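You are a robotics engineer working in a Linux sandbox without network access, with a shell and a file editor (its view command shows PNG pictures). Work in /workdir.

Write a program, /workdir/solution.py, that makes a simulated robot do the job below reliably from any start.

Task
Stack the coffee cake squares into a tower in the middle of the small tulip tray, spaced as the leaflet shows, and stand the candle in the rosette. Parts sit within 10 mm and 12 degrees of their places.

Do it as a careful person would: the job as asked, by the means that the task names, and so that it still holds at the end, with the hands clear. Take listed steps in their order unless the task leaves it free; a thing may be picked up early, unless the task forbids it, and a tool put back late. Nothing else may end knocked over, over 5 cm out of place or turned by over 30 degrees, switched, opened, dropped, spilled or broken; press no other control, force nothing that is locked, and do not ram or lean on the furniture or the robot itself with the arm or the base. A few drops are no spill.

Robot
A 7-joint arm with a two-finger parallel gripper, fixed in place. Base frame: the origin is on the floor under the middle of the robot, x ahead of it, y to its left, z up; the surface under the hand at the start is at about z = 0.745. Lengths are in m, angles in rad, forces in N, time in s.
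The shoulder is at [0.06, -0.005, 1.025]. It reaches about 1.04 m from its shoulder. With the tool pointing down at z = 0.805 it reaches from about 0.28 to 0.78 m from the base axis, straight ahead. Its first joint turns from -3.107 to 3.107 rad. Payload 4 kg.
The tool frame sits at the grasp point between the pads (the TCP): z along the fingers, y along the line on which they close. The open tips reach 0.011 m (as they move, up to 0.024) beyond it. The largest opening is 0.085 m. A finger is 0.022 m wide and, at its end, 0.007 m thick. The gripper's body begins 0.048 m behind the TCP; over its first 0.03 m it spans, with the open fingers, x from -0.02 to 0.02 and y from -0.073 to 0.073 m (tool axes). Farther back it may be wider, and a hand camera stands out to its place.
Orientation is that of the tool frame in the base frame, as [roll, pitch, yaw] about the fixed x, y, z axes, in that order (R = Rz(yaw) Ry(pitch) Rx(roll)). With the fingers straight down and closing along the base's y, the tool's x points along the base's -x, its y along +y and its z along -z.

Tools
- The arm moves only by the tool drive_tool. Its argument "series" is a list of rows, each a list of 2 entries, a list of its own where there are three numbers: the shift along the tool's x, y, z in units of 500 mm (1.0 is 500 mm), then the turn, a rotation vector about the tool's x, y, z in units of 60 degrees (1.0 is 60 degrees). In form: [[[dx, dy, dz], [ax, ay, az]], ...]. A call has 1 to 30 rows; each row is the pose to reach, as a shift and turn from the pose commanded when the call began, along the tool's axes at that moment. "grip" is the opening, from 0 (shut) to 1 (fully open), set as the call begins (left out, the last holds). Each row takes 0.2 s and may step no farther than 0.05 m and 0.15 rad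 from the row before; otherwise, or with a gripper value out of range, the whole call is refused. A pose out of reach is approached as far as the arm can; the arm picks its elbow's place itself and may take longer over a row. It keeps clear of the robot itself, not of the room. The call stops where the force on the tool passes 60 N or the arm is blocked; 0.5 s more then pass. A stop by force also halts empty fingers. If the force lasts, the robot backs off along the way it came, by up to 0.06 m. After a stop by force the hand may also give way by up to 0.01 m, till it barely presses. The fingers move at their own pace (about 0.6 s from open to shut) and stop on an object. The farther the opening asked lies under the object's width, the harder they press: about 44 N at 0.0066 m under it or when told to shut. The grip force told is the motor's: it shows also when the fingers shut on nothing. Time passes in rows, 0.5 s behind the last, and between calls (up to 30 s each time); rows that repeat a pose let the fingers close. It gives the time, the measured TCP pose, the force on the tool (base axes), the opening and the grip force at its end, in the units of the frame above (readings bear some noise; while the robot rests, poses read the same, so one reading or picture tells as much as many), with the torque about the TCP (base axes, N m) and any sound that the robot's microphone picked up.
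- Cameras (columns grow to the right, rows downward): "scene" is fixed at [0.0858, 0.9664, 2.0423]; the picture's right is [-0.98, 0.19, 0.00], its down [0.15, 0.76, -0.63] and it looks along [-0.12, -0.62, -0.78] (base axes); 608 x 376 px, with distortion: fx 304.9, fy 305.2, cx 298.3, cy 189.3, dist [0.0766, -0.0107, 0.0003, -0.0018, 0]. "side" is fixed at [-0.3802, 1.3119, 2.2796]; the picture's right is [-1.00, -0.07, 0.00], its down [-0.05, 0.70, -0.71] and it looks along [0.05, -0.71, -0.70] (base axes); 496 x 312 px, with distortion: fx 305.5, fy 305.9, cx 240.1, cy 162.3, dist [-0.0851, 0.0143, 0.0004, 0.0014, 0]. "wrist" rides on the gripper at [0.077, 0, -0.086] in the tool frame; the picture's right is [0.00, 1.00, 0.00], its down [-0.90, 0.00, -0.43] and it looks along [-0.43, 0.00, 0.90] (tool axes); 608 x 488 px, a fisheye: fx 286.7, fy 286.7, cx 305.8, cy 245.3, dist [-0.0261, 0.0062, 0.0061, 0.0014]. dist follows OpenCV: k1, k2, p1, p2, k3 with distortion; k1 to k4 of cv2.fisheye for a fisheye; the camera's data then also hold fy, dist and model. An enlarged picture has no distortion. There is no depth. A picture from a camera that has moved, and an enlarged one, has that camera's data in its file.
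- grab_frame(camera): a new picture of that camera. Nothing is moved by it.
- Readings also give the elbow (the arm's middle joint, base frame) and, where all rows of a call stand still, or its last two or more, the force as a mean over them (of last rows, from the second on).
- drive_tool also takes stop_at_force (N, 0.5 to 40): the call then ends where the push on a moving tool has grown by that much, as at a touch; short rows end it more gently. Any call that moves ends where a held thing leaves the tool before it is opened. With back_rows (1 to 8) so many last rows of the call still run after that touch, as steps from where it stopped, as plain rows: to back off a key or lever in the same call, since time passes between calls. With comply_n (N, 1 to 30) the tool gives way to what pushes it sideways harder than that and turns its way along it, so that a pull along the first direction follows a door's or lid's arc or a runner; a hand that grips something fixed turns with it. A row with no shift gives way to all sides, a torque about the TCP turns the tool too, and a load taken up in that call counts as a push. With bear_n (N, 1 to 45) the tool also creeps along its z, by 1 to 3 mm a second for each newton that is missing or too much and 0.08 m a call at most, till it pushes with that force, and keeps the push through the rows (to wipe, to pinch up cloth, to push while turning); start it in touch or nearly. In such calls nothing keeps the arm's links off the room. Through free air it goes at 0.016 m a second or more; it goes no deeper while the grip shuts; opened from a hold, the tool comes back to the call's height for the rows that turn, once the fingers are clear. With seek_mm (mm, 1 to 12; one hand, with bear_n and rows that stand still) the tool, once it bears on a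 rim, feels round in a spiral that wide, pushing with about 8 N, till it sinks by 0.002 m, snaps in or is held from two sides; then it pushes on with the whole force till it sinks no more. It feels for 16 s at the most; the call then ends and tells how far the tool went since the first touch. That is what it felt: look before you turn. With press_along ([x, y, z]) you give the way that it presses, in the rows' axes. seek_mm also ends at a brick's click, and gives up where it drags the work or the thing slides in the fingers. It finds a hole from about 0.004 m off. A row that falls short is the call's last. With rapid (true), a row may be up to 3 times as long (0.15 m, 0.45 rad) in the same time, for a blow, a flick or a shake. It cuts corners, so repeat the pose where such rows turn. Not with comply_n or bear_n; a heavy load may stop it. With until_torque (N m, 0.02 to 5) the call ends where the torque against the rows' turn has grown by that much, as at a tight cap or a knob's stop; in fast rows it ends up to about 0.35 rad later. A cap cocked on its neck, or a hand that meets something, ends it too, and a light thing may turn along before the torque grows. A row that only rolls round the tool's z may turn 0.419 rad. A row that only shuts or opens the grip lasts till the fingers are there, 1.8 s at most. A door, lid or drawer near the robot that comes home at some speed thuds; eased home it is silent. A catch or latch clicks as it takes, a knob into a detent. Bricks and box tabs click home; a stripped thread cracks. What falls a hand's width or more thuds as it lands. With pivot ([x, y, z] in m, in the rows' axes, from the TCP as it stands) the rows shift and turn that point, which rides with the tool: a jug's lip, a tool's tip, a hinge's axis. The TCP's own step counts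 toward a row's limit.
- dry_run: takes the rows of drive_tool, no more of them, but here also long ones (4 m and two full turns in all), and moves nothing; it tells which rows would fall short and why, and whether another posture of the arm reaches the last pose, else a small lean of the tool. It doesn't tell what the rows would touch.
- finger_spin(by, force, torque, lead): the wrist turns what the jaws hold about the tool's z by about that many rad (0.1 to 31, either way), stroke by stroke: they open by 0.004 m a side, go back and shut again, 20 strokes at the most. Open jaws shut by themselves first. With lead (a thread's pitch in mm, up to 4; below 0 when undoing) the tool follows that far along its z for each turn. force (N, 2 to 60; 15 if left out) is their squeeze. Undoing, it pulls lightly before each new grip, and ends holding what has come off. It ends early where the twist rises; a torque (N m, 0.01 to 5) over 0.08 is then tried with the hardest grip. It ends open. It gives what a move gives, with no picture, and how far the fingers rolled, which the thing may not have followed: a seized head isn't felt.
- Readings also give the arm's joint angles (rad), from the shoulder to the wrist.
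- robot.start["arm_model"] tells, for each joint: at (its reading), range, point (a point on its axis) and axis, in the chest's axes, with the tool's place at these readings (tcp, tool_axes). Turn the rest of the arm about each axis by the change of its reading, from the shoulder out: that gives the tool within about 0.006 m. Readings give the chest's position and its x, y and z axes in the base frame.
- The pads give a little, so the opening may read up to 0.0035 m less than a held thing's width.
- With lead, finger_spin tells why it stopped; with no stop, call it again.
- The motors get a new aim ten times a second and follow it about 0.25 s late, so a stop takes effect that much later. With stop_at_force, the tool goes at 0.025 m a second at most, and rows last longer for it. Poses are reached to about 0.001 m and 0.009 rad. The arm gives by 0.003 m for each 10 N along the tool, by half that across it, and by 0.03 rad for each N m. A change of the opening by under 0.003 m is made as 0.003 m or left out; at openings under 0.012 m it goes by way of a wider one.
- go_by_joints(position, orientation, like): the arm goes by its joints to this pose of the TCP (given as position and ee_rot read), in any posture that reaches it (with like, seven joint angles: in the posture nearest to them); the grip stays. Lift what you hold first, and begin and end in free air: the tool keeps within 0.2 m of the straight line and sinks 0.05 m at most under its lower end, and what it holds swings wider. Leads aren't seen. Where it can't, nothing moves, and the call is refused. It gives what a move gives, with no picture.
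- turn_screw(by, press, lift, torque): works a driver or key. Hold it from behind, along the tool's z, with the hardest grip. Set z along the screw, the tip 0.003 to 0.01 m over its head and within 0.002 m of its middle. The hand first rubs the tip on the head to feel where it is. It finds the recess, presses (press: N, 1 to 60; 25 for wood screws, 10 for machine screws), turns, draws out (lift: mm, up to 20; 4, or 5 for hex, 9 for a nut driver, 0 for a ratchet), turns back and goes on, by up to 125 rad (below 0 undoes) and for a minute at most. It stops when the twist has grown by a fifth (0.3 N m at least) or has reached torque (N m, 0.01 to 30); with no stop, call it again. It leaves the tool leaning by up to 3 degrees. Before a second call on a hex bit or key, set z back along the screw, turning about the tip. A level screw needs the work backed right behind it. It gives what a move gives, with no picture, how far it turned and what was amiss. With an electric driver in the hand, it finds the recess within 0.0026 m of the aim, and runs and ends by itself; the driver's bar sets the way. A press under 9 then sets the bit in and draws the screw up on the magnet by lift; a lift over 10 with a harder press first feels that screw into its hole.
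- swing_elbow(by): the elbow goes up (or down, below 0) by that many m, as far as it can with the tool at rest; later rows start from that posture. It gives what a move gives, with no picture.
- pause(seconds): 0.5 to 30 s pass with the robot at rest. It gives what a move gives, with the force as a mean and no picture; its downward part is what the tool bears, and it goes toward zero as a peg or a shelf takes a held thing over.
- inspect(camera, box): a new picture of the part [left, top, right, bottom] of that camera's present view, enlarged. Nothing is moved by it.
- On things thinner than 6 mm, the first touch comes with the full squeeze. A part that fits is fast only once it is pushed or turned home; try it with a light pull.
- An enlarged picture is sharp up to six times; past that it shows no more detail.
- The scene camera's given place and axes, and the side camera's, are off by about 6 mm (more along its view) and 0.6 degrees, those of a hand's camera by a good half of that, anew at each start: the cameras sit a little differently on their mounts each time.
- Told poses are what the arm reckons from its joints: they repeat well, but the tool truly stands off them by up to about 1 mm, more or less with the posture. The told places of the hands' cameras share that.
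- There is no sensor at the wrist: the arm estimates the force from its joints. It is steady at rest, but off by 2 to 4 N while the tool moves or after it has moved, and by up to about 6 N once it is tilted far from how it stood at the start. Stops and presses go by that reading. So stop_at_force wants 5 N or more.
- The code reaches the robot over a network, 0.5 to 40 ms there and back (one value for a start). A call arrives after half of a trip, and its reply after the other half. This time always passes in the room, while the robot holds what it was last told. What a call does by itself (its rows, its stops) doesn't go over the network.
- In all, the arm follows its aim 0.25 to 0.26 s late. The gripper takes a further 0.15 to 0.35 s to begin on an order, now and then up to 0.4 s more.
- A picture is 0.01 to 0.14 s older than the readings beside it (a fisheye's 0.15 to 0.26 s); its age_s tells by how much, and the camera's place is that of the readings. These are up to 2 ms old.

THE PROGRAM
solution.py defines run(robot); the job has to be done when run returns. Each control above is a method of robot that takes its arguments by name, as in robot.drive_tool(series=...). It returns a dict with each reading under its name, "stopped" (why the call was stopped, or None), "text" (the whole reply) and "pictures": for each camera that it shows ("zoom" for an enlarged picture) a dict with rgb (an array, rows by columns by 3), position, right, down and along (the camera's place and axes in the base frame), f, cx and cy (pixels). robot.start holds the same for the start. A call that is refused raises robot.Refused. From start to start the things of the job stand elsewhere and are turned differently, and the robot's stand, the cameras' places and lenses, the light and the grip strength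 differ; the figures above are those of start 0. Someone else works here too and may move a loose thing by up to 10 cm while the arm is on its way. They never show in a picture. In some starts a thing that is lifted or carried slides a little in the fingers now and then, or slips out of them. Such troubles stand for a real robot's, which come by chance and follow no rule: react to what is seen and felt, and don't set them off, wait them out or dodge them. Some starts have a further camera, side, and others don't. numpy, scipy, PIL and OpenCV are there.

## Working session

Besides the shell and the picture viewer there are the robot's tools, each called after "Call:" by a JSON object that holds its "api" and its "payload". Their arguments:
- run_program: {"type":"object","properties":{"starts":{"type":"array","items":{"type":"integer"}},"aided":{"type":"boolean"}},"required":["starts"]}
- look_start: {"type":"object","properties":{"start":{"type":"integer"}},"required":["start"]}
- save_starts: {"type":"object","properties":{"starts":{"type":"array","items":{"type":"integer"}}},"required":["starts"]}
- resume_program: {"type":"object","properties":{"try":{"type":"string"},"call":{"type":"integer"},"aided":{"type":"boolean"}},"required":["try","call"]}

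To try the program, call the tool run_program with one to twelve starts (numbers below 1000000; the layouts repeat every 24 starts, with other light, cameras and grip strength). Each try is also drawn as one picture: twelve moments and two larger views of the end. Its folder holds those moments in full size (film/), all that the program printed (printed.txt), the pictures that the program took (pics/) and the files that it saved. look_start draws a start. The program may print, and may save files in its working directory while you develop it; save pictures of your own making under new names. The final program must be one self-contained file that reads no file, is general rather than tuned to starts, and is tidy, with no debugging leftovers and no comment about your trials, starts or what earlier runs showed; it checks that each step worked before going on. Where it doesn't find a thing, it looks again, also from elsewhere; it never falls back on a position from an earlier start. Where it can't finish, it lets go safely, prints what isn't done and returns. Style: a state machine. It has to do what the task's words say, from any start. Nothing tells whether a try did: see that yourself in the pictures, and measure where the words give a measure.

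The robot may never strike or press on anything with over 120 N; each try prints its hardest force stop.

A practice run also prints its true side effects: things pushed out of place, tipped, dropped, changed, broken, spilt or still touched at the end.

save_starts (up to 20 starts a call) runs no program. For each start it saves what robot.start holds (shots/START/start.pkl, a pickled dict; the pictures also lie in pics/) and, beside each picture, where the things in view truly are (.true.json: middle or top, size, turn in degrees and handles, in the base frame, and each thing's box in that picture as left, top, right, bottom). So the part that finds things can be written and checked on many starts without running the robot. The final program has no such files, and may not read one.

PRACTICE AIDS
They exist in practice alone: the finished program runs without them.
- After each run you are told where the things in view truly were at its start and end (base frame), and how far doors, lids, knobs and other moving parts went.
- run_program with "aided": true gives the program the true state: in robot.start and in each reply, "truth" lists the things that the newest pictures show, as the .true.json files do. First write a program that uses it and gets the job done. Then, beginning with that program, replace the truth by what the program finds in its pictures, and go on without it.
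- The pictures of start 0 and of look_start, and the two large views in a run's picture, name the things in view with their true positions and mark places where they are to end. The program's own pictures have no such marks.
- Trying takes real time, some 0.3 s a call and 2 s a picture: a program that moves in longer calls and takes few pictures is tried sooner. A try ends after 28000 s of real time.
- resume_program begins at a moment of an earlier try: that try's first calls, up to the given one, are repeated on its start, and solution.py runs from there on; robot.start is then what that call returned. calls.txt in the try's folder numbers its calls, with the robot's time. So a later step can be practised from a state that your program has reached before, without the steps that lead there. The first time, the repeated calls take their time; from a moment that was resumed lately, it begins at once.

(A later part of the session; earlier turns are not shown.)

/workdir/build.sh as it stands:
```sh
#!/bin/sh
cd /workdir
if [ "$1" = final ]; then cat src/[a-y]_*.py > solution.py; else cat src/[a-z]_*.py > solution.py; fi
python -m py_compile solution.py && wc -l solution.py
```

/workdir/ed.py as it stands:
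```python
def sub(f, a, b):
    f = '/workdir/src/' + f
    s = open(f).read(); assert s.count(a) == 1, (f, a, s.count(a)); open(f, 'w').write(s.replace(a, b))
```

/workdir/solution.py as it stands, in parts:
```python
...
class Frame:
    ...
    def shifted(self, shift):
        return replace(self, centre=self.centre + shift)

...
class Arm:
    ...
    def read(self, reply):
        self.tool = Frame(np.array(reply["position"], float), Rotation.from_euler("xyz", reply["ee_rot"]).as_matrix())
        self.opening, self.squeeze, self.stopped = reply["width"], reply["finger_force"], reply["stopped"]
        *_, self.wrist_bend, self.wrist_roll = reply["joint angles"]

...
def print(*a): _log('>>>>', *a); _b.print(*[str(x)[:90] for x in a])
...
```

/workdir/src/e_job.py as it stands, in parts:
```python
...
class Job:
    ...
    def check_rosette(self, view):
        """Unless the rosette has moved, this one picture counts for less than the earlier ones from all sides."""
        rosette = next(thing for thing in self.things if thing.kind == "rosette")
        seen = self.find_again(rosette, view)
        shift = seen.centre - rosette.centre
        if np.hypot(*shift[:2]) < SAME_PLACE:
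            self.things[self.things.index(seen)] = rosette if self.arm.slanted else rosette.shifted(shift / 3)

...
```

View /workdir/runs/042_start126/film.png

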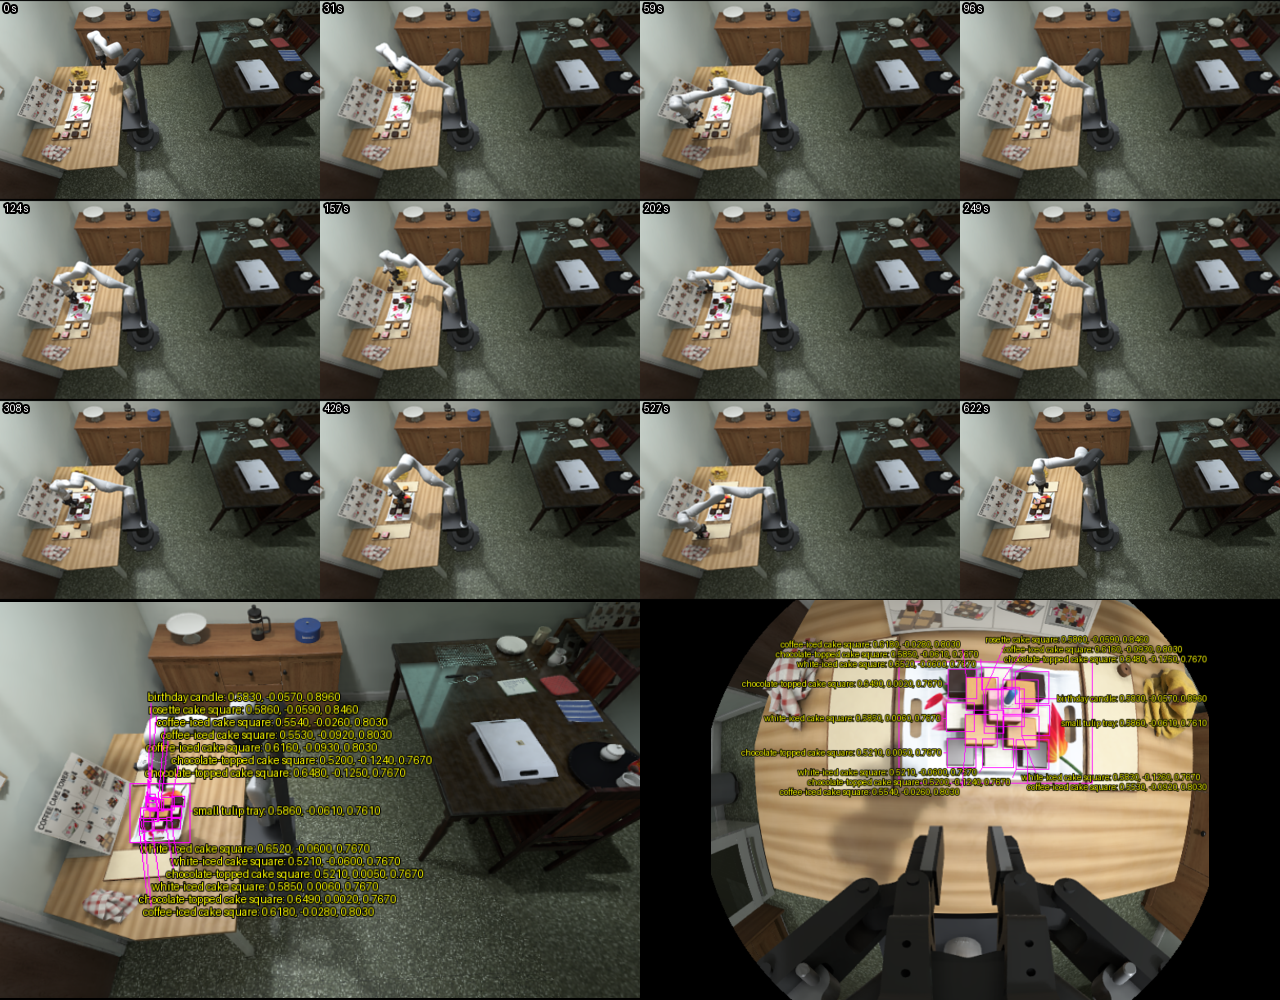

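```bash
cd /workdir && for r in 114 119 123 124 125 126; do echo == $r; grep '^      roset' runs/042_start$r/out.txt | tail -2 | head -1 | cut -c1-90; awk '/^MOVE 14 14/{f=1} f' runs/042_start$r/out.txt | grep 'MOVE\|seen roset\|held candl' | cut -c1-150; done
```

```text
== 114
      roset [580  40 837] y0 t0 err [ 0.5 -0.4 -2.2] y0 (true tilt 0)
MOVE 14 14 ('candl [ 736 -268  811] y-3 t1 err [ 0.8 -1.9  0.6] y-3 (true tilt 0)', 'grasp', [2.09, -0.0, -0.3], 0.034, 'drop', [0.05, 0.01, -0.29], n
     held candl [580  39 977] y-30 t0 err [ 0.3 -1.1 -1.2] y-3 (true tilt 1) in hand [ 0.1  0.3 13.7] c0.68 s0.83 n31 0.0099 21.3
     seen roset [580  39 837] y0 t0 err [ 1.3 -1.1 -1.7] y0 (true tilt 0) c0.91 s0.99 n50
     held candl [580  38 930] y-30 t1 err [ 0.5 -0.7 -0.6] y-3 (true tilt 1) in hand [-0.1  0.9 13.2] c0.67 s0.89 n31 0.0099 20.8
     seen roset [581  39 838] y0 t0 err [ 1.7 -0.8 -1.1] y0 (true tilt 0) c0.89 s0.93 n52
== 119
      roset [595  39 838] y1 t0 err [ 0.5  0.2 -1.2] y1 (true tilt 0)
MOVE 14 14 ('candl [ 737 -266  811] y-15 t1 err [ 2.  -0.1  1. ] y-15 (true tilt 0)', 'grasp', [2.09, -0.0, -0.3], 0.034, 'drop', [0.26, -0.0, -0.28],
     held candl [595  39 979] y-30 t1 err [ 1.3 -0.2  0.9] y-15 (true tilt 0) in hand [ 0.1  0.6 12.2] c0.73 s0.87 n32 0.01 22.1
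     seen roset [596  40 838] y1 t0 err [ 1.7  0.8 -0.8] y1 (true tilt 0) c0.92 s0.98 n51
     held candl [595  39 929] y-30 t2 err [ 0.7 -0.9 -1.1] y-15 (true tilt 2) in hand [ 0.2  0.7 13.7] c0.73 s0.79 n33 0.01 21.7
     seen roset [596  40 839] y-1 t1 err [2.4 0.9 0.4] y-1 (true tilt 0) c0.92 s0.87 n56
== 123
      roset [576  35 838] y3 t0 err [-0.3  0.4 -1.4] y0 (true tilt 0)
MOVE 14 14 ('candl [ 733 -274  811] y-1 t1', 'grasp', [2.09, -0.0, -0.3], 0.034, 'drop', [0.02, -0.0, -0.28], np.float64(0.16))
     held candl [576  36 977] y-30 t1 err [ 0.7  0.5 -0.9] y-1 (true tilt 1) in hand [-0.3 -0.4 13.6] c0.54 s0.85 n33 0.01 17.5
     seen roset [577  35 838] y3 t0 err [ 1.1  0.1 -0.8] y0 (true tilt 0) c0.92 s0.99 n50
     held candl [577  35 930] y-30 t0 err [ 1.5 -0.2 -0.2] y-1 (true tilt 1) in hand [ 0.2 -0.3 13.2] c0.58 s0.88 n33 0.01 18.2
     seen roset [578  35 838] y4 t0 err [ 1.6  0.1 -0.5] y1 (true tilt 0) c0.89 s0.90 n56
== 124
      roset [577 -60 840] y2 t0 err [-0.6  0.6  0.6] y-0 (true tilt 0)
MOVE 14 14 ('candl [ 735 -364  812] y-3 t2 err [0.9 1.6 1.9] y-3 (true tilt 0)', 'grasp', [-3.14, 0.0, -0.42], 0.034, 'drop', [0.57, 0.0, -0.39], np.f
     held candl [578 -61 979] y30 t1 err [0.7 0.6 2. ] y-3 (true tilt 1) in hand [-0.6  0.3 12.1] c0.60 s0.87 n32 0.01 18.2
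     seen roset [578 -60 839] y2 t0 err [0.5 1.4 0.4] y-0 (true tilt 0) c0.92 s0.97 n60
     held candl [577 -60 930] y30 t1 err [ 0.4 -0.1  1.9] y-3 (true tilt 0) in hand [-0.5  0.4 12.3] c0.55 s0.90 n32 0.01 17.2
     seen roset [578 -60 840] y2 t0 err [0.5 1.2 1.5] y-0 (true tilt 0) c0.95 s0.93 n62
== 125
      roset [579 -61 837] y-2 t0 err [-0.9 -0.6 -1.8] y-0 (true tilt 0)
MOVE 14 14 ('candl [ 728 -383  810] y-1 t1 err [ 1.4 -1.2  0.5] y3 (true tilt 0)', 'grasp', [2.09, -0.0, -0.42], 0.034, 'drop', [0.54, 0.0, -0.41], np
     held candl [580 -61 979] y-0 t2 err [0.2 0.4 0.7] y3 (true tilt 1) in hand [ 0.5 -0.  12.1] c0.40 s0.98 n33 0.01 17.4
     seen roset [580 -60 838] y-2 t0 err [ 0.3  0.4 -1.1] y-0 (true tilt 0) c0.92 s0.95 n64
     held candl [579 -60 930] y0 t0 err [0.4 0.7 0.9] y2 (true tilt 2) in hand [ 0.  -0.  11.8] c0.40 s0.93 n33 0.01 17.9
     seen roset [581 -60 838] y-3 t0 err [ 0.6  0.2 -0.9] y-1 (true tilt 0) c0.92 s0.96 n64
== 126
      roset [586 -60 837] y-1 t0 err [-0.4  0.3 -1.7] y-1 (true tilt 0)
MOVE 14 14 ('candl [ 736 -366  810] y5 t1 err [ 1.7  0.  -0.4] y5 (true tilt 0)', 'grasp', [-3.14, 0.0, -0.42], 0.034, 'drop', [-1.14, 0.0, -0.4], np.
     held candl [587 -61 980] y30 t1 err [ 0.7 -2.   1.3] y6 (true tilt 1) in hand [-0.3  0.1 10.4] c0.55 s0.92 n33 0.0099 24.1
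     seen roset [586 -62 838] y-0 t0 err [ 0.3 -1.6 -0.7] y-0 (true tilt 0) c0.92 s0.98 n63
     held candl [585 -61 930] y30 t0 err [ 0.5 -2.1  1. ] y6 (true tilt 1) in hand [-0.1  0.2 10.2] c0.54 s0.93 n33 0.0099 23.9
     seen roset [587 -62 839] y-0 t1 err [ 0.5 -1.8 -0.2] y-0 (true tilt 0) c0.89 s0.90 n64
```

```bash
cd /workdir && python - <<'E'
from ed import sub
sub('e_job.py', '''rosette.shifted(shift / 3)''', '''rosette.shifted(shift / 2)''')
sub('e_job.py', '''        """Unless the rosette has moved, this one picture counts for less than the earlier ones from all sides."""''',
 '''        """Follows the rosette if it has moved; else this one picture is averaged with the earlier ones."""''')
E
./build.sh final; awk 'length>120{print FILENAME": "FNR}' solution.py; python -m pyflakes solution.py 2>&1 | head; python - <<'E'
import ast,re,collections
s=open('/workdir/solution.py').read(); t=ast.parse(s)
names=set()
for n in ast.walk(t):
    if isinstance(n,(ast.FunctionDef,ast.ClassDef)): names.add(n.name)
    elif isinstance(n,ast.Name) and isinstance(n.ctx,ast.Store): names.add(n.id)
    elif isinstance(n,ast.Attribute) and isinstance(n.ctx,ast.Store): names.add(n.attr)
    elif isinstance(n,ast.alias): names.add(n.asname or n.name)
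    elif isinstance(n,ast.arg): names.add(n.arg)
c=collections.Counter(re.findall(r'\w+',s))
print('used once:',[n for n in names if c[n]<2])
print(re.findall(r'.*(?:open\(|pickle|truth|debug|DEBUG|trial\b|earlier run|start \d).*',s))
E
ls runs | head -12; ls v | grep -i leaf
```

```text
1645 solution.py
python3.13: No module named pyflakes
used once: []
['        things = [make(trial) for trial in trials]', '            pixels = np.array([view.project(thing.outline(eye)[0][shown], camera(trial, view))', '                               for trial, thing in zip(trials, things)], float)']
002_start1
004_start0
005_start0
006_start0
007_start0
008_start0
009_start0
010_start0
011_start10
011_start12
011_start14
011_start15
```

```bash
cd /workdir && sed -i 's/\btrials\b/probes/g; s/\btrial\b/probe/g' src/b_vision.py && ./build.sh final && ls runs/002_start1/pics runs/002_start1 | head -40
```

```text
1645 solution.py
runs/002_start1:
pics

runs/002_start1/pics:
000_scene.json
000_scene.png
000_side.json
000_side.png
000_wrist.json
000_wrist.png
```

```bash
cd /workdir && ls -d runs/00* pics/* 2>/dev/null | head -30; ls runs/004_start0/pics | head -30; ls v | head -60
```

```text
runs/002_start1
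runs/004_start0
runs/005_start0
runs/006_start0
runs/007_start0
runs/008_start0
runs/009_start0
000_scene.json
000_scene.png
000_side.json
000_side.png
000_wrist.json
000_wrist.png
001_zoom.json
001_zoom.png
003_wrist.json
003_wrist.png
004_zoom.json
004_zoom.png
006_wrist.json
006_wrist.png
007_zoom.json
007_zoom.png
032_start1011.hole
032_start1026.hole
032_start1041.hole
032_start20.hole
033_start2000.hole
033_start2003.hole
033_start2100.hole
034_start112.hole
034_start22.hole
034_start23.hole
035_start21.hole
035_start3000.hole
035_start3002.hole
037_start3001.state
038_start3001.state
038_start3003.hole
039_start2101.hole
039_start2102.hole
039_start2103.hole
039_start2104.hole
039_start3001.hole
040_start113.hole
040_start114.hole
040_start115.hole
040_start116.hole
040_start2101.hole
041_start114.hole
041_start116.hole
041_start117.hole
041_start118.hole
041_start119.hole
041_start120.hole
041_start121.hole
041_start122.hole
a.png
b.png
c1.txt
c114.png
c2.txt
holeruns.txt
holes.png
s.png
x.png
```

View /workdir/runs/004_start0/pics/004_zoom.png

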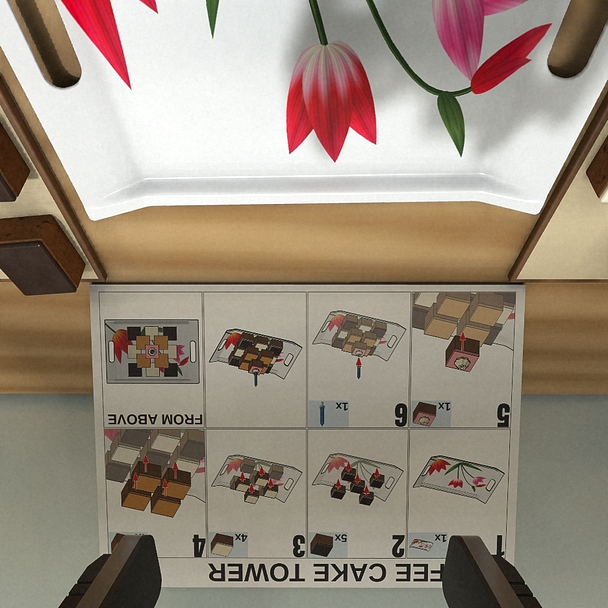

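Call:
{"api": "run_program", "payload": {"starts": [5016,5017,5018,5019,5020,5021,5022,5023,5024,5025,5026,5027]}}

```text
start 5016: the program ran to its end; ended at 666 s after 488 calls; force stops 0; side effects: none; picture: runs/043_start5016/film.png
truly, at the start (base frame, m): small tulip tray middle [0.587, -0.058, 0.761], turned -89.0 degrees; chocolate-topped cake square middle [0.655, -0.284, 0.773], turned -88.0 degrees; white-iced cake square middle [0.495, -0.366, 0.773], turned -94.0 degrees; white-iced cake square middle [0.655, 0.164, 0.773], turned -91.0 degrees; white-iced cake square middle [0.495, -0.284, 0.773], turned -83.0 degrees; chocolate-topped cake square middle [0.575, -0.366, 0.773], turned -84.0 degrees; chocolate-topped cake square middle [0.735, -0.284, 0.773], turned -85.0 degrees; white-iced cake square middle [0.495, 0.164, 0.773], turned -91.0 degrees; chocolate-topped cake square middle [0.575, 0.246, 0.773], turned -90.0 degrees; chocolate-topped cake square middle [0.655, -0.366, 0.773], turned -88.0 degrees; coffee-iced cake square middle [0.575, 0.164, 0.773], turned -96.0 degrees; coffee-iced cake square middle [0.495, 0.246, 0.773], turned -89.0 degrees; coffee-iced cake square middle [0.735, 0.246, 0.773], turned -93.0 degrees; coffee-iced cake square middle [0.575, -0.284, 0.773], turned -85.0 degrees; rosette cake square middle [0.655, 0.246, 0.78], turned -96.0 degrees; birthday candle middle [0.735, -0.366, 0.798], turned -90.0 degrees
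truly, at the end (base frame, m): small tulip tray middle [0.587, -0.058, 0.761], turned -89.0 degrees; chocolate-topped cake square middle [0.652, -0.12, 0.767], turned -89.0 degrees; white-iced cake square middle [0.653, -0.055, 0.767], turned -179.0 degrees; white-iced cake square middle [0.587, -0.123, 0.767], turned -89.0 degrees; white-iced cake square middle [0.521, -0.058, 0.767], turned -179.0 degrees; chocolate-topped cake square middle [0.524, -0.121, 0.767], turned -89.0 degrees; chocolate-topped cake square middle [0.521, 0.006, 0.767], turned -179.0 degrees; white-iced cake square middle [0.585, 0.009, 0.767], turned -90.0 degrees; chocolate-topped cake square middle [0.586, -0.056, 0.767], turned -89.0 degrees; chocolate-topped cake square middle [0.649, 0.009, 0.767], turned -89.0 degrees; coffee-iced cake square middle [0.618, -0.089, 0.803], turned -89.0 degrees; coffee-iced cake square middle [0.554, -0.09, 0.803], turned -89.0 degrees; coffee-iced cake square middle [0.554, -0.023, 0.803], turned -88.0 degrees; coffee-iced cake square middle [0.618, -0.023, 0.803], turned -180.0 degrees; rosette cake square middle [0.586, -0.057, 0.846], turned -89.0 degrees; birthday candle middle [0.588, -0.057, 0.897], turned 29.0 degrees
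approach: the chocolate square is not where it was expected
Done: the tower stands and the candle is in the rosette.

start 5017: the program ran to its end; ended at 628 s after 467 calls; force stops 0; side effects: none; picture: runs/043_start5017/film.png
truly, at the start (base frame, m): small tulip tray middle [0.59, -0.061, 0.761], turned -94.0 degrees; chocolate-topped cake square middle [0.65, -0.288, 0.773], turned -86.0 degrees; white-iced cake square middle [0.493, -0.374, 0.773], turned -92.0 degrees; white-iced cake square middle [0.655, 0.164, 0.773], turned -91.0 degrees; white-iced cake square middle [0.49, -0.292, 0.773], turned -82.0 degrees; chocolate-topped cake square middle [0.573, -0.372, 0.773], turned -83.0 degrees; chocolate-topped cake square middle [0.73, -0.286, 0.773], turned -84.0 degrees; white-iced cake square middle [0.495, 0.164, 0.773], turned -91.0 degrees; chocolate-topped cake square middle [0.575, 0.246, 0.773], turned -90.0 degrees; chocolate-topped cake square middle [0.653, -0.37, 0.773], turned -86.0 degrees; coffee-iced cake square middle [0.575, 0.164, 0.773], turned -96.0 degrees; coffee-iced cake square middle [0.495, 0.246, 0.773], turned -89.0 degrees; coffee-iced cake square middle [0.735, 0.246, 0.773], turned -93.0 degrees; coffee-iced cake square middle [0.57, -0.29, 0.773], turned -83.0 degrees; rosette cake square middle [0.655, 0.246, 0.78], turned -96.0 degrees; birthday candle middle [0.733, -0.368, 0.798], turned -88.0 degrees
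truly, at the end (base frame, m): small tulip tray middle [0.59, -0.061, 0.761], turned -94.0 degrees; chocolate-topped cake square middle [0.532, 0.007, 0.767], turned -94.0 degrees; white-iced cake square middle [0.584, -0.127, 0.767], turned -95.0 degrees; white-iced cake square middle [0.593, 0.005, 0.767], turned -94.0 degrees; white-iced cake square middle [0.524, -0.055, 0.767], turned 176.0 degrees; chocolate-topped cake square middle [0.658, -0.002, 0.767], turned -95.0 degrees; chocolate-topped cake square middle [0.649, -0.129, 0.767], turned -4.0 degrees; white-iced cake square middle [0.656, -0.065, 0.767], turned 85.0 degrees; chocolate-topped cake square middle [0.589, -0.06, 0.767], turned -95.0 degrees; chocolate-topped cake square middle [0.521, -0.12, 0.767], turned -94.0 degrees; coffee-iced cake square middle [0.56, -0.026, 0.803], turned -95.0 degrees; coffee-iced cake square middle [0.623, -0.031, 0.803], turned -94.0 degrees; coffee-iced cake square middle [0.619, -0.098, 0.803], turned -94.0 degrees; coffee-iced cake square middle [0.556, -0.09, 0.803], turned 175.0 degrees; rosette cake square middle [0.589, -0.061, 0.846], turned -94.0 degrees; birthday candle middle [0.59, -0.061, 0.897], turned 28.0 degrees
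Done: the tower stands and the candle is in the rosette.

start 5018: the program ran to its end; ended at 647 s after 487 calls; force stops 0; side effects: none; picture: runs/043_start5018/film.png
truly, at the start (base frame, m): small tulip tray middle [0.594, -0.061, 0.761], turned -94.0 degrees; chocolate-topped cake square middle [0.652, -0.29, 0.773], turned -89.0 degrees; white-iced cake square middle [0.491, -0.369, 0.773], turned -95.0 degrees; white-iced cake square middle [0.655, 0.164, 0.773], turned -91.0 degrees; white-iced cake square middle [0.492, -0.287, 0.773], turned -84.0 degrees; chocolate-topped cake square middle [0.571, -0.371, 0.773], turned -85.0 degrees; chocolate-topped cake square middle [0.732, -0.291, 0.773], turned -86.0 degrees; white-iced cake square middle [0.495, 0.164, 0.773], turned -91.0 degrees; chocolate-topped cake square middle [0.575, 0.246, 0.773], turned -90.0 degrees; chocolate-topped cake square middle [0.651, -0.372, 0.773], turned -88.0 degrees; coffee-iced cake square middle [0.575, 0.164, 0.773], turned -96.0 degrees; coffee-iced cake square middle [0.495, 0.246, 0.773], turned -89.0 degrees; coffee-iced cake square middle [0.735, 0.246, 0.773], turned -93.0 degrees; coffee-iced cake square middle [0.572, -0.289, 0.773], turned -86.0 degrees; rosette cake square middle [0.655, 0.246, 0.78], turned -96.0 degrees; birthday candle middle [0.731, -0.373, 0.798], turned -91.0 degrees
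truly, at the end (base frame, m): small tulip tray middle [0.594, -0.061, 0.761], turned -94.0 degrees; chocolate-topped cake square middle [0.533, 0.008, 0.767], turned -93.0 degrees; white-iced cake square middle [0.588, -0.126, 0.767], turned -94.0 degrees; white-iced cake square middle [0.597, 0.005, 0.767], turned -94.0 degrees; white-iced cake square middle [0.527, -0.056, 0.767], turned 176.0 degrees; chocolate-topped cake square middle [0.661, -0.001, 0.767], turned -94.0 degrees; chocolate-topped cake square middle [0.652, -0.128, 0.767], turned -94.0 degrees; white-iced cake square middle [0.659, -0.064, 0.767], turned 86.0 degrees; chocolate-topped cake square middle [0.593, -0.061, 0.767], turned -94.0 degrees; chocolate-topped cake square middle [0.525, -0.12, 0.767], turned -94.0 degrees; coffee-iced cake square middle [0.562, -0.026, 0.803], turned -94.0 degrees; coffee-iced cake square middle [0.626, -0.031, 0.803], turned -94.0 degrees; coffee-iced cake square middle [0.622, -0.097, 0.803], turned -93.0 degrees; coffee-iced cake square middle [0.559, -0.088, 0.803], turned 176.0 degrees; rosette cake square middle [0.594, -0.06, 0.846], turned -94.0 degrees; birthday candle middle [0.591, -0.058, 0.896], turned 136.0 degrees
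Done: the tower stands and the candle is in the rosette.

start 5019: the program ran to its end; ended at 628 s after 470 calls; force stops 0; side effects: none; picture: runs/043_start5019/film.png
truly, at the start (base frame, m): small tulip tray middle [0.576, 0.036, 0.761], turned -87.0 degrees; chocolate-topped cake square middle [0.652, -0.191, 0.773], turned -88.0 degrees; white-iced cake square middle [0.492, -0.273, 0.773], turned -94.0 degrees; white-iced cake square middle [0.649, 0.263, 0.773], turned -93.0 degrees; white-iced cake square middle [0.492, -0.191, 0.773], turned -83.0 degrees; chocolate-topped cake square middle [0.572, -0.273, 0.773], turned -84.0 degrees; chocolate-topped cake square middle [0.732, -0.191, 0.773], turned -85.0 degrees; white-iced cake square middle [0.489, 0.269, 0.773], turned -94.0 degrees; chocolate-topped cake square middle [0.572, 0.348, 0.773], turned -92.0 degrees; chocolate-topped cake square middle [0.652, -0.273, 0.773], turned -88.0 degrees; coffee-iced cake square middle [0.569, 0.266, 0.773], turned -99.0 degrees; coffee-iced cake square middle [0.492, 0.351, 0.773], turned -92.0 degrees; coffee-iced cake square middle [0.732, 0.341, 0.773], turned -96.0 degrees; coffee-iced cake square middle [0.572, -0.191, 0.773], turned -85.0 degrees; rosette cake square middle [0.652, 0.345, 0.78], turned -98.0 degrees; birthday candle middle [0.732, -0.273, 0.798], turned -90.0 degrees
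truly, at the end (base frame, m): small tulip tray middle [0.576, 0.036, 0.761], turned -87.0 degrees; chocolate-topped cake square middle [0.575, 0.036, 0.767], turned -88.0 degrees; white-iced cake square middle [0.572, 0.101, 0.767], turned -86.0 degrees; white-iced cake square middle [0.578, -0.03, 0.767], turned -87.0 degrees; white-iced cake square middle [0.642, 0.039, 0.767], turned 3.0 degrees; chocolate-topped cake square middle [0.514, -0.031, 0.767], turned -87.0 degrees; chocolate-topped cake square middle [0.507, 0.096, 0.767], turned 3.0 degrees; white-iced cake square middle [0.511, 0.032, 0.767], turned 3.0 degrees; chocolate-topped cake square middle [0.636, 0.102, 0.767], turned -87.0 degrees; chocolate-topped cake square middle [0.643, -0.025, 0.767], turned -87.0 degrees; coffee-iced cake square middle [0.545, 0.002, 0.803], turned -87.0 degrees; coffee-iced cake square middle [0.606, 0.067, 0.803], turned 3.0 degrees; coffee-iced cake square middle [0.54, 0.067, 0.803], turned -176.0 degrees; coffee-iced cake square middle [0.608, 0.005, 0.803], turned -87.0 degrees; rosette cake square middle [0.575, 0.035, 0.846], turned -86.0 degrees; birthday candle middle [0.578, 0.034, 0.896], turned 147.0 degrees
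Done: the tower stands and the candle is in the rosette.

start 5020: the program ran to its end; ended at 639 s after 492 calls; force stops 0; side effects: none; picture: runs/043_start5020/film.png
truly, at the start (base frame, m): small tulip tray middle [0.578, -0.061, 0.761], turned -88.0 degrees; chocolate-topped cake square middle [0.655, -0.284, 0.773], turned -88.0 degrees; white-iced cake square middle [0.495, -0.366, 0.773], turned -94.0 degrees; white-iced cake square middle [0.655, 0.164, 0.773], turned -91.0 degrees; white-iced cake square middle [0.495, -0.284, 0.773], turned -83.0 degrees; chocolate-topped cake square middle [0.575, -0.366, 0.773], turned -84.0 degrees; chocolate-topped cake square middle [0.735, -0.284, 0.773], turned -85.0 degrees; white-iced cake square middle [0.495, 0.164, 0.773], turned -91.0 degrees; chocolate-topped cake square middle [0.575, 0.246, 0.773], turned -90.0 degrees; chocolate-topped cake square middle [0.655, -0.366, 0.773], turned -88.0 degrees; coffee-iced cake square middle [0.575, 0.164, 0.773], turned -96.0 degrees; coffee-iced cake square middle [0.495, 0.246, 0.773], turned -89.0 degrees; coffee-iced cake square middle [0.735, 0.246, 0.773], turned -93.0 degrees; coffee-iced cake square middle [0.575, -0.284, 0.773], turned -85.0 degrees; rosette cake square middle [0.648, 0.268, 0.78], turned 157.0 degrees; birthday candle middle [0.735, -0.366, 0.798], turned -90.0 degrees
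truly, at the end (base frame, m): small tulip tray middle [0.578, -0.061, 0.761], turned -88.0 degrees; chocolate-topped cake square middle [0.642, -0.123, 0.767], turned -89.0 degrees; white-iced cake square middle [0.644, -0.058, 0.767], turned -179.0 degrees; white-iced cake square middle [0.578, -0.127, 0.767], turned -88.0 degrees; white-iced cake square middle [0.511, -0.061, 0.767], turned -179.0 degrees; chocolate-topped cake square middle [0.514, -0.127, 0.767], turned -89.0 degrees; chocolate-topped cake square middle [0.51, 0.001, 0.767], turned -179.0 degrees; white-iced cake square middle [0.575, 0.004, 0.767], turned -89.0 degrees; chocolate-topped cake square middle [0.577, -0.062, 0.767], turned -89.0 degrees; chocolate-topped cake square middle [0.64, 0.004, 0.767], turned -89.0 degrees; coffee-iced cake square middle [0.609, -0.093, 0.803], turned -89.0 degrees; coffee-iced cake square middle [0.546, -0.094, 0.803], turned -89.0 degrees; coffee-iced cake square middle [0.542, -0.029, 0.803], turned -178.0 degrees; coffee-iced cake square middle [0.609, -0.027, 0.803], turned -179.0 degrees; rosette cake square middle [0.575, -0.062, 0.846], turned 91.0 degrees; birthday candle middle [0.575, -0.059, 0.896], turned 112.0 degrees
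Done: the tower stands and the candle is in the rosette.

start 5021: the program ran to its end; ended at 698 s after 517 calls; force stops 0; side effects: none; picture: runs/043_start5021/film.png
truly, at the start (base frame, m): small tulip tray middle [0.581, -0.06, 0.761], turned -93.0 degrees; chocolate-topped cake square middle [0.653, -0.296, 0.773], turned -92.0 degrees; white-iced cake square middle [0.488, -0.367, 0.773], turned -97.0 degrees; white-iced cake square middle [0.655, 0.164, 0.773], turned -91.0 degrees; white-iced cake square middle [0.493, -0.285, 0.773], turned -87.0 degrees; chocolate-topped cake square middle [0.568, -0.372, 0.773], turned -88.0 degrees; chocolate-topped cake square middle [0.733, -0.301, 0.773], turned -89.0 degrees; white-iced cake square middle [0.495, 0.164, 0.773], turned -91.0 degrees; chocolate-topped cake square middle [0.579, 0.23, 0.773], turned 89.0 degrees; chocolate-topped cake square middle [0.648, -0.377, 0.773], turned -91.0 degrees; coffee-iced cake square middle [0.575, 0.164, 0.773], turned -96.0 degrees; coffee-iced cake square middle [0.495, 0.246, 0.773], turned -89.0 degrees; coffee-iced cake square middle [0.735, 0.246, 0.773], turned -93.0 degrees; coffee-iced cake square middle [0.573, -0.29, 0.773], turned -88.0 degrees; rosette cake square middle [0.655, 0.246, 0.78], turned -96.0 degrees; birthday candle middle [0.728, -0.382, 0.798], turned -94.0 degrees
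truly, at the end (base frame, m): small tulip tray middle [0.581, -0.06, 0.761], turned -93.0 degrees; chocolate-topped cake square middle [0.58, -0.06, 0.767], turned -93.0 degrees; white-iced cake square middle [0.514, -0.056, 0.767], turned 177.0 degrees; white-iced cake square middle [0.582, 0.005, 0.767], turned -93.0 degrees; white-iced cake square middle [0.646, -0.062, 0.767], turned 177.0 degrees; chocolate-topped cake square middle [0.518, 0.007, 0.767], turned -93.0 degrees; chocolate-topped cake square middle [0.64, -0.127, 0.767], turned -93.0 degrees; white-iced cake square middle [0.576, -0.127, 0.767], turned -93.0 degrees; chocolate-topped cake square middle [0.512, -0.122, 0.767], turned -3.0 degrees; chocolate-topped cake square middle [0.647, 0.0, 0.767], turned -93.0 degrees; coffee-iced cake square middle [0.549, -0.027, 0.803], turned -92.0 degrees; coffee-iced cake square middle [0.547, -0.089, 0.803], turned 87.0 degrees; coffee-iced cake square middle [0.61, -0.096, 0.803], turned -92.0 degrees; coffee-iced cake square middle [0.613, -0.03, 0.803], turned -93.0 degrees; rosette cake square middle [0.58, -0.061, 0.846], turned -93.0 degrees; birthday candle middle [0.576, -0.061, 0.896], turned 111.0 degrees
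approach: the white square is not where it was expected
grip: the coffee square slipped out of the fingers
Done: the tower stands and the candle is in the rosette.

start 5022: the program ran to its end; ended at 624 s after 475 calls; force stops 0; side effects: none; picture: runs/043_start5022/film.png
truly, at the start (base frame, m): small tulip tray middle [0.586, -0.061, 0.761], turned -90.0 degrees; chocolate-topped cake square middle [0.655, -0.284, 0.773], turned -88.0 degrees; white-iced cake square middle [0.495, -0.366, 0.773], turned -94.0 degrees; white-iced cake square middle [0.655, 0.164, 0.773], turned -91.0 degrees; white-iced cake square middle [0.495, -0.284, 0.773], turned -83.0 degrees; chocolate-topped cake square middle [0.575, -0.366, 0.773], turned -84.0 degrees; chocolate-topped cake square middle [0.735, -0.284, 0.773], turned -85.0 degrees; white-iced cake square middle [0.495, 0.164, 0.773], turned -91.0 degrees; chocolate-topped cake square middle [0.575, 0.246, 0.773], turned -90.0 degrees; chocolate-topped cake square middle [0.655, -0.366, 0.773], turned -88.0 degrees; coffee-iced cake square middle [0.575, 0.164, 0.773], turned -96.0 degrees; coffee-iced cake square middle [0.495, 0.246, 0.773], turned -89.0 degrees; coffee-iced cake square middle [0.735, 0.246, 0.773], turned -93.0 degrees; coffee-iced cake square middle [0.575, -0.284, 0.773], turned -85.0 degrees; rosette cake square middle [0.655, 0.246, 0.78], turned -96.0 degrees; birthday candle middle [0.735, -0.366, 0.798], turned -90.0 degrees
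truly, at the end (base frame, m): small tulip tray middle [0.586, -0.061, 0.761], turned -90.0 degrees; chocolate-topped cake square middle [0.649, -0.125, 0.767], turned -90.0 degrees; white-iced cake square middle [0.652, -0.059, 0.767], turned 180.0 degrees; white-iced cake square middle [0.585, -0.126, 0.767], turned -90.0 degrees; white-iced cake square middle [0.52, -0.059, 0.767], turned 180.0 degrees; chocolate-topped cake square middle [0.521, -0.124, 0.767], turned -90.0 degrees; chocolate-topped cake square middle [0.52, 0.004, 0.767], turned 179.0 degrees; white-iced cake square middle [0.585, 0.006, 0.767], turned -91.0 degrees; chocolate-topped cake square middle [0.585, -0.06, 0.767], turned -90.0 degrees; chocolate-topped cake square middle [0.649, 0.003, 0.767], turned -90.0 degrees; coffee-iced cake square middle [0.617, -0.093, 0.803], turned -90.0 degrees; coffee-iced cake square middle [0.552, -0.092, 0.803], turned -90.0 degrees; coffee-iced cake square middle [0.552, -0.028, 0.803], turned -180.0 degrees; coffee-iced cake square middle [0.617, -0.028, 0.803], turned 179.0 degrees; rosette cake square middle [0.585, -0.061, 0.846], turned -90.0 degrees; birthday candle middle [0.581, -0.061, 0.896], turned 118.0 degrees
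Done: the tower stands and the candle is in the rosette.

start 5023: the program ran to its end; ended at 767 s after 558 calls; force stops 0; side effects: none; picture: runs/043_start5023/film.png
truly, at the start (base frame, m): small tulip tray middle [0.58, 0.04, 0.761], turned -90.0 degrees; chocolate-topped cake square middle [0.655, -0.184, 0.773], turned -88.0 degrees; white-iced cake square middle [0.532, -0.355, 0.763], turned 63.0 degrees; white-iced cake square middle [0.648, 0.267, 0.773], turned -93.0 degrees; white-iced cake square middle [0.495, -0.184, 0.773], turned -83.0 degrees; chocolate-topped cake square middle [0.575, -0.266, 0.773], turned -84.0 degrees; chocolate-topped cake square middle [0.735, -0.184, 0.773], turned -85.0 degrees; white-iced cake square middle [0.502, 0.268, 0.773], turned 88.0 degrees; chocolate-topped cake square middle [0.578, 0.357, 0.773], turned -86.0 degrees; chocolate-topped cake square middle [0.655, -0.266, 0.773], turned -88.0 degrees; coffee-iced cake square middle [0.568, 0.27, 0.773], turned -98.0 degrees; coffee-iced cake square middle [0.491, 0.355, 0.773], turned -91.0 degrees; coffee-iced cake square middle [0.731, 0.346, 0.773], turned -95.0 degrees; coffee-iced cake square middle [0.575, -0.184, 0.773], turned -85.0 degrees; rosette cake square middle [0.651, 0.349, 0.78], turned -98.0 degrees; birthday candle middle [0.735, -0.266, 0.798], turned -90.0 degrees
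truly, at the end (base frame, m): small tulip tray middle [0.58, 0.04, 0.761], turned -90.0 degrees; chocolate-topped cake square middle [0.579, 0.04, 0.767], turned -90.0 degrees; white-iced cake square middle [0.579, -0.026, 0.767], turned 90.0 degrees; white-iced cake square middle [0.579, 0.106, 0.767], turned -90.0 degrees; white-iced cake square middle [0.642, 0.04, 0.767], turned -90.0 degrees; chocolate-topped cake square middle [0.643, 0.105, 0.767], turned -90.0 degrees; chocolate-topped cake square middle [0.515, 0.103, 0.767], turned 0.0 degrees; white-iced cake square middle [0.515, 0.039, 0.767], turned 180.0 degrees; chocolate-topped cake square middle [0.515, -0.024, 0.767], turned -90.0 degrees; chocolate-topped cake square middle [0.643, -0.024, 0.767], turned -90.0 degrees; coffee-iced cake square middle [0.546, 0.008, 0.803], turned -91.0 degrees; coffee-iced cake square middle [0.613, 0.072, 0.803], turned 0.0 degrees; coffee-iced cake square middle [0.547, 0.074, 0.803], turned 91.0 degrees; coffee-iced cake square middle [0.61, 0.008, 0.803], turned -90.0 degrees; rosette cake square middle [0.577, 0.041, 0.846], turned -91.0 degrees; birthday candle middle [0.575, 0.04, 0.897], turned -180.0 degrees
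lower: the coffee square slipped out of the fingers
lower: the arm was stopped (stopped in row 10: the force on the tool changed by as much as was asked; the commanded pose now lies on the row's line, as far along as the tool got)
Done: the tower stands and the candle is in the rosette.

start 5024: the program ran to its end; ended at 635 s after 474 calls; force stops 0; side effects: none; picture: runs/043_start5024/film.png
truly, at the start (base frame, m): small tulip tray middle [0.599, -0.11, 0.761], turned -90.0 degrees; chocolate-topped cake square middle [0.648, -0.337, 0.773], turned -90.0 degrees; white-iced cake square middle [0.486, -0.414, 0.773], turned -96.0 degrees; white-iced cake square middle [0.655, 0.114, 0.773], turned -91.0 degrees; white-iced cake square middle [0.488, -0.332, 0.773], turned -85.0 degrees; chocolate-topped cake square middle [0.566, -0.417, 0.773], turned -86.0 degrees; chocolate-topped cake square middle [0.728, -0.34, 0.773], turned -87.0 degrees; white-iced cake square middle [0.495, 0.114, 0.773], turned -91.0 degrees; chocolate-topped cake square middle [0.575, 0.196, 0.773], turned -90.0 degrees; chocolate-topped cake square middle [0.646, -0.419, 0.773], turned -89.0 degrees; coffee-iced cake square middle [0.575, 0.114, 0.773], turned -96.0 degrees; coffee-iced cake square middle [0.495, 0.196, 0.773], turned -89.0 degrees; coffee-iced cake square middle [0.735, 0.196, 0.773], turned -93.0 degrees; coffee-iced cake square middle [0.568, -0.335, 0.773], turned -86.0 degrees; rosette cake square middle [0.655, 0.196, 0.78], turned -96.0 degrees; birthday candle middle [0.726, -0.422, 0.798], turned -92.0 degrees
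truly, at the end (base frame, m): small tulip tray middle [0.599, -0.11, 0.761], turned -90.0 degrees; chocolate-topped cake square middle [0.533, -0.174, 0.767], turned -90.0 degrees; white-iced cake square middle [0.664, -0.11, 0.767], turned 180.0 degrees; white-iced cake square middle [0.597, -0.177, 0.767], turned -90.0 degrees; white-iced cake square middle [0.532, -0.108, 0.767], turned -180.0 degrees; chocolate-topped cake square middle [0.661, -0.176, 0.767], turned -91.0 degrees; chocolate-topped cake square middle [0.533, -0.046, 0.767], turned 90.0 degrees; white-iced cake square middle [0.598, -0.045, 0.767], turned -91.0 degrees; chocolate-topped cake square middle [0.598, -0.111, 0.767], turned -91.0 degrees; chocolate-topped cake square middle [0.662, -0.048, 0.767], turned -90.0 degrees; coffee-iced cake square middle [0.628, -0.143, 0.803], turned -90.0 degrees; coffee-iced cake square middle [0.566, -0.142, 0.803], turned -91.0 degrees; coffee-iced cake square middle [0.565, -0.078, 0.803], turned 180.0 degrees; coffee-iced cake square middle [0.631, -0.078, 0.803], turned -180.0 degrees; rosette cake square middle [0.597, -0.112, 0.846], turned -90.0 degrees; birthday candle middle [0.596, -0.112, 0.897], turned -150.0 degrees
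Done: the tower stands and the candle is in the rosette.

start 5025: the program ran to its end; ended at 673 s after 492 calls; force stops 0; side effects: none; picture: runs/043_start5025/film.png
truly, at the start (base frame, m): small tulip tray middle [0.596, 0.143, 0.761], turned -92.0 degrees; chocolate-topped cake square middle [0.655, -0.084, 0.773], turned -88.0 degrees; white-iced cake square middle [0.495, -0.194, 0.773], turned 33.0 degrees; white-iced cake square middle [0.655, 0.364, 0.773], turned -91.0 degrees; white-iced cake square middle [0.495, -0.084, 0.773], turned -83.0 degrees; chocolate-topped cake square middle [0.575, -0.166, 0.773], turned -84.0 degrees; chocolate-topped cake square middle [0.735, -0.084, 0.773], turned -85.0 degrees; white-iced cake square middle [0.495, 0.364, 0.773], turned -92.0 degrees; chocolate-topped cake square middle [0.575, 0.446, 0.773], turned -90.0 degrees; chocolate-topped cake square middle [0.655, -0.166, 0.773], turned -88.0 degrees; coffee-iced cake square middle [0.575, 0.364, 0.773], turned -96.0 degrees; coffee-iced cake square middle [0.495, 0.446, 0.773], turned -89.0 degrees; coffee-iced cake square middle [0.735, 0.446, 0.773], turned -93.0 degrees; coffee-iced cake square middle [0.575, -0.084, 0.773], turned -85.0 degrees; rosette cake square middle [0.655, 0.446, 0.78], turned -96.0 degrees; candle board middle [0.615, -0.125, 0.759], turned -90.0 degrees
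truly, at the end (base frame, m): small tulip tray middle [0.596, 0.143, 0.761], turned -92.0 degrees; chocolate-topped cake square middle [0.597, 0.143, 0.767], turned -92.0 degrees; white-iced cake square middle [0.593, 0.077, 0.767], turned 89.0 degrees; white-iced cake square middle [0.659, 0.14, 0.767], turned -91.0 degrees; white-iced cake square middle [0.598, 0.208, 0.767], turned -92.0 degrees; chocolate-topped cake square middle [0.662, 0.204, 0.767], turned -92.0 degrees; chocolate-topped cake square middle [0.658, 0.077, 0.767], turned -2.0 degrees; white-iced cake square middle [0.53, 0.144, 0.767], turned -92.0 degrees; chocolate-topped cake square middle [0.529, 0.081, 0.767], turned -92.0 degrees; chocolate-topped cake square middle [0.534, 0.209, 0.767], turned -92.0 degrees; coffee-iced cake square middle [0.628, 0.173, 0.803], turned -92.0 degrees; coffee-iced cake square middle [0.563, 0.111, 0.803], turned -92.0 degrees; coffee-iced cake square middle [0.628, 0.11, 0.803], turned -2.0 degrees; coffee-iced cake square middle [0.565, 0.176, 0.803], turned -92.0 degrees; rosette cake square middle [0.596, 0.142, 0.846], turned -91.0 degrees; birthday candle middle [0.593, 0.144, 0.896], turned 157.0 degrees
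approach: the coffee square is not where it was expected
Done: the tower stands and the candle is in the rosette.

start 5026: the program ran to its end; ended at 723 s after 538 calls; force stops 0; side effects: none; picture: runs/043_start5026/film.png
truly, at the start (base frame, m): small tulip tray middle [0.543, -0.048, 0.761], turned -18.0 degrees; chocolate-topped cake square middle [0.651, -0.298, 0.773], turned -90.0 degrees; white-iced cake square middle [0.488, -0.375, 0.773], turned -96.0 degrees; white-iced cake square middle [0.655, 0.164, 0.773], turned -91.0 degrees; white-iced cake square middle [0.491, -0.293, 0.773], turned -85.0 degrees; chocolate-topped cake square middle [0.568, -0.378, 0.773], turned -86.0 degrees; chocolate-topped cake square middle [0.73, -0.301, 0.773], turned -87.0 degrees; white-iced cake square middle [0.495, 0.164, 0.773], turned -91.0 degrees; chocolate-topped cake square middle [0.575, 0.246, 0.773], turned -90.0 degrees; chocolate-topped cake square middle [0.648, -0.38, 0.773], turned -90.0 degrees; coffee-iced cake square middle [0.575, 0.164, 0.773], turned -96.0 degrees; coffee-iced cake square middle [0.495, 0.246, 0.773], turned -89.0 degrees; coffee-iced cake square middle [0.735, 0.246, 0.773], turned -93.0 degrees; coffee-iced cake square middle [0.571, -0.296, 0.773], turned -87.0 degrees; rosette cake square middle [0.655, 0.246, 0.78], turned -96.0 degrees; candle board middle [0.609, -0.338, 0.759], turned -92.0 degrees
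truly, at the end (base frame, m): small tulip tray middle [0.543, -0.048, 0.761], turned -18.0 degrees; chocolate-topped cake square middle [0.543, -0.048, 0.767], turned -108.0 degrees; white-iced cake square middle [0.563, 0.014, 0.767], turned -106.0 degrees; white-iced cake square middle [0.605, -0.07, 0.767], turned -17.0 degrees; white-iced cake square middle [0.523, -0.111, 0.767], turned -107.0 degrees; chocolate-topped cake square middle [0.623, -0.007, 0.767], turned -108.0 degrees; chocolate-topped cake square middle [0.462, -0.09, 0.767], turned -18.0 degrees; white-iced cake square middle [0.479, -0.029, 0.767], turned -17.0 degrees; chocolate-topped cake square middle [0.584, -0.128, 0.767], turned -17.0 degrees; chocolate-topped cake square middle [0.502, 0.032, 0.767], turned -17.0 degrees; coffee-iced cake square middle [0.583, -0.027, 0.803], turned -107.0 degrees; coffee-iced cake square middle [0.563, -0.089, 0.803], turned -18.0 degrees; coffee-iced cake square middle [0.5, -0.069, 0.803], turned -17.0 degrees; coffee-iced cake square middle [0.522, -0.008, 0.803], turned -107.0 degrees; rosette cake square middle [0.541, -0.048, 0.846], turned -107.0 degrees; birthday candle middle [0.545, -0.048, 0.896], turned 154.0 degrees
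carry: the chocolate square slipped out of the fingers
grip: the chocolate square slipped out of the fingers
Done: the tower stands and the candle is in the rosette.

start 5027: the program ran to its end; ended at 650 s after 485 calls; force stops 0; side effects: none; picture: runs/043_start5027/film.png
truly, at the start (base frame, m): small tulip tray middle [0.591, -0.057, 0.761], turned -88.0 degrees; chocolate-topped cake square middle [0.655, -0.284, 0.773], turned -88.0 degrees; white-iced cake square middle [0.538, -0.453, 0.763], turned -112.0 degrees; white-iced cake square middle [0.655, 0.164, 0.773], turned -91.0 degrees; white-iced cake square middle [0.495, -0.284, 0.773], turned -83.0 degrees; chocolate-topped cake square middle [0.575, -0.366, 0.773], turned -84.0 degrees; chocolate-topped cake square middle [0.735, -0.284, 0.773], turned -85.0 degrees; white-iced cake square middle [0.495, 0.164, 0.773], turned -91.0 degrees; chocolate-topped cake square middle [0.575, 0.246, 0.773], turned -90.0 degrees; chocolate-topped cake square middle [0.655, -0.366, 0.773], turned -88.0 degrees; coffee-iced cake square middle [0.575, 0.164, 0.773], turned -96.0 degrees; coffee-iced cake square middle [0.495, 0.246, 0.773], turned -89.0 degrees; coffee-iced cake square middle [0.735, 0.246, 0.773], turned -93.0 degrees; coffee-iced cake square middle [0.575, -0.284, 0.773], turned -85.0 degrees; rosette cake square middle [0.655, 0.246, 0.78], turned -96.0 degrees; birthday candle middle [0.735, -0.366, 0.798], turned -90.0 degrees
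truly, at the end (base frame, m): small tulip tray middle [0.591, -0.057, 0.761], turned -88.0 degrees; chocolate-topped cake square middle [0.657, -0.119, 0.767], turned -88.0 degrees; white-iced cake square middle [0.591, -0.123, 0.767], turned -88.0 degrees; white-iced cake square middle [0.525, -0.059, 0.767], turned 93.0 degrees; white-iced cake square middle [0.653, -0.056, 0.767], turned -88.0 degrees; chocolate-topped cake square middle [0.528, -0.124, 0.767], turned -88.0 degrees; chocolate-topped cake square middle [0.523, 0.004, 0.767], turned -178.0 degrees; white-iced cake square middle [0.587, 0.008, 0.767], turned -88.0 degrees; chocolate-topped cake square middle [0.59, -0.057, 0.767], turned -88.0 degrees; chocolate-topped cake square middle [0.651, 0.009, 0.767], turned -88.0 degrees; coffee-iced cake square middle [0.622, -0.088, 0.803], turned -88.0 degrees; coffee-iced cake square middle [0.559, -0.09, 0.803], turned -88.0 degrees; coffee-iced cake square middle [0.558, -0.024, 0.803], turned -88.0 degrees; coffee-iced cake square middle [0.621, -0.023, 0.803], turned -179.0 degrees; rosette cake square middle [0.59, -0.057, 0.846], turned -88.0 degrees; birthday candle middle [0.591, -0.06, 0.896], turned 91.0 degrees
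approach: the chocolate square is not where it was expected
Done: the tower stands and the candle is in the rosette.
```

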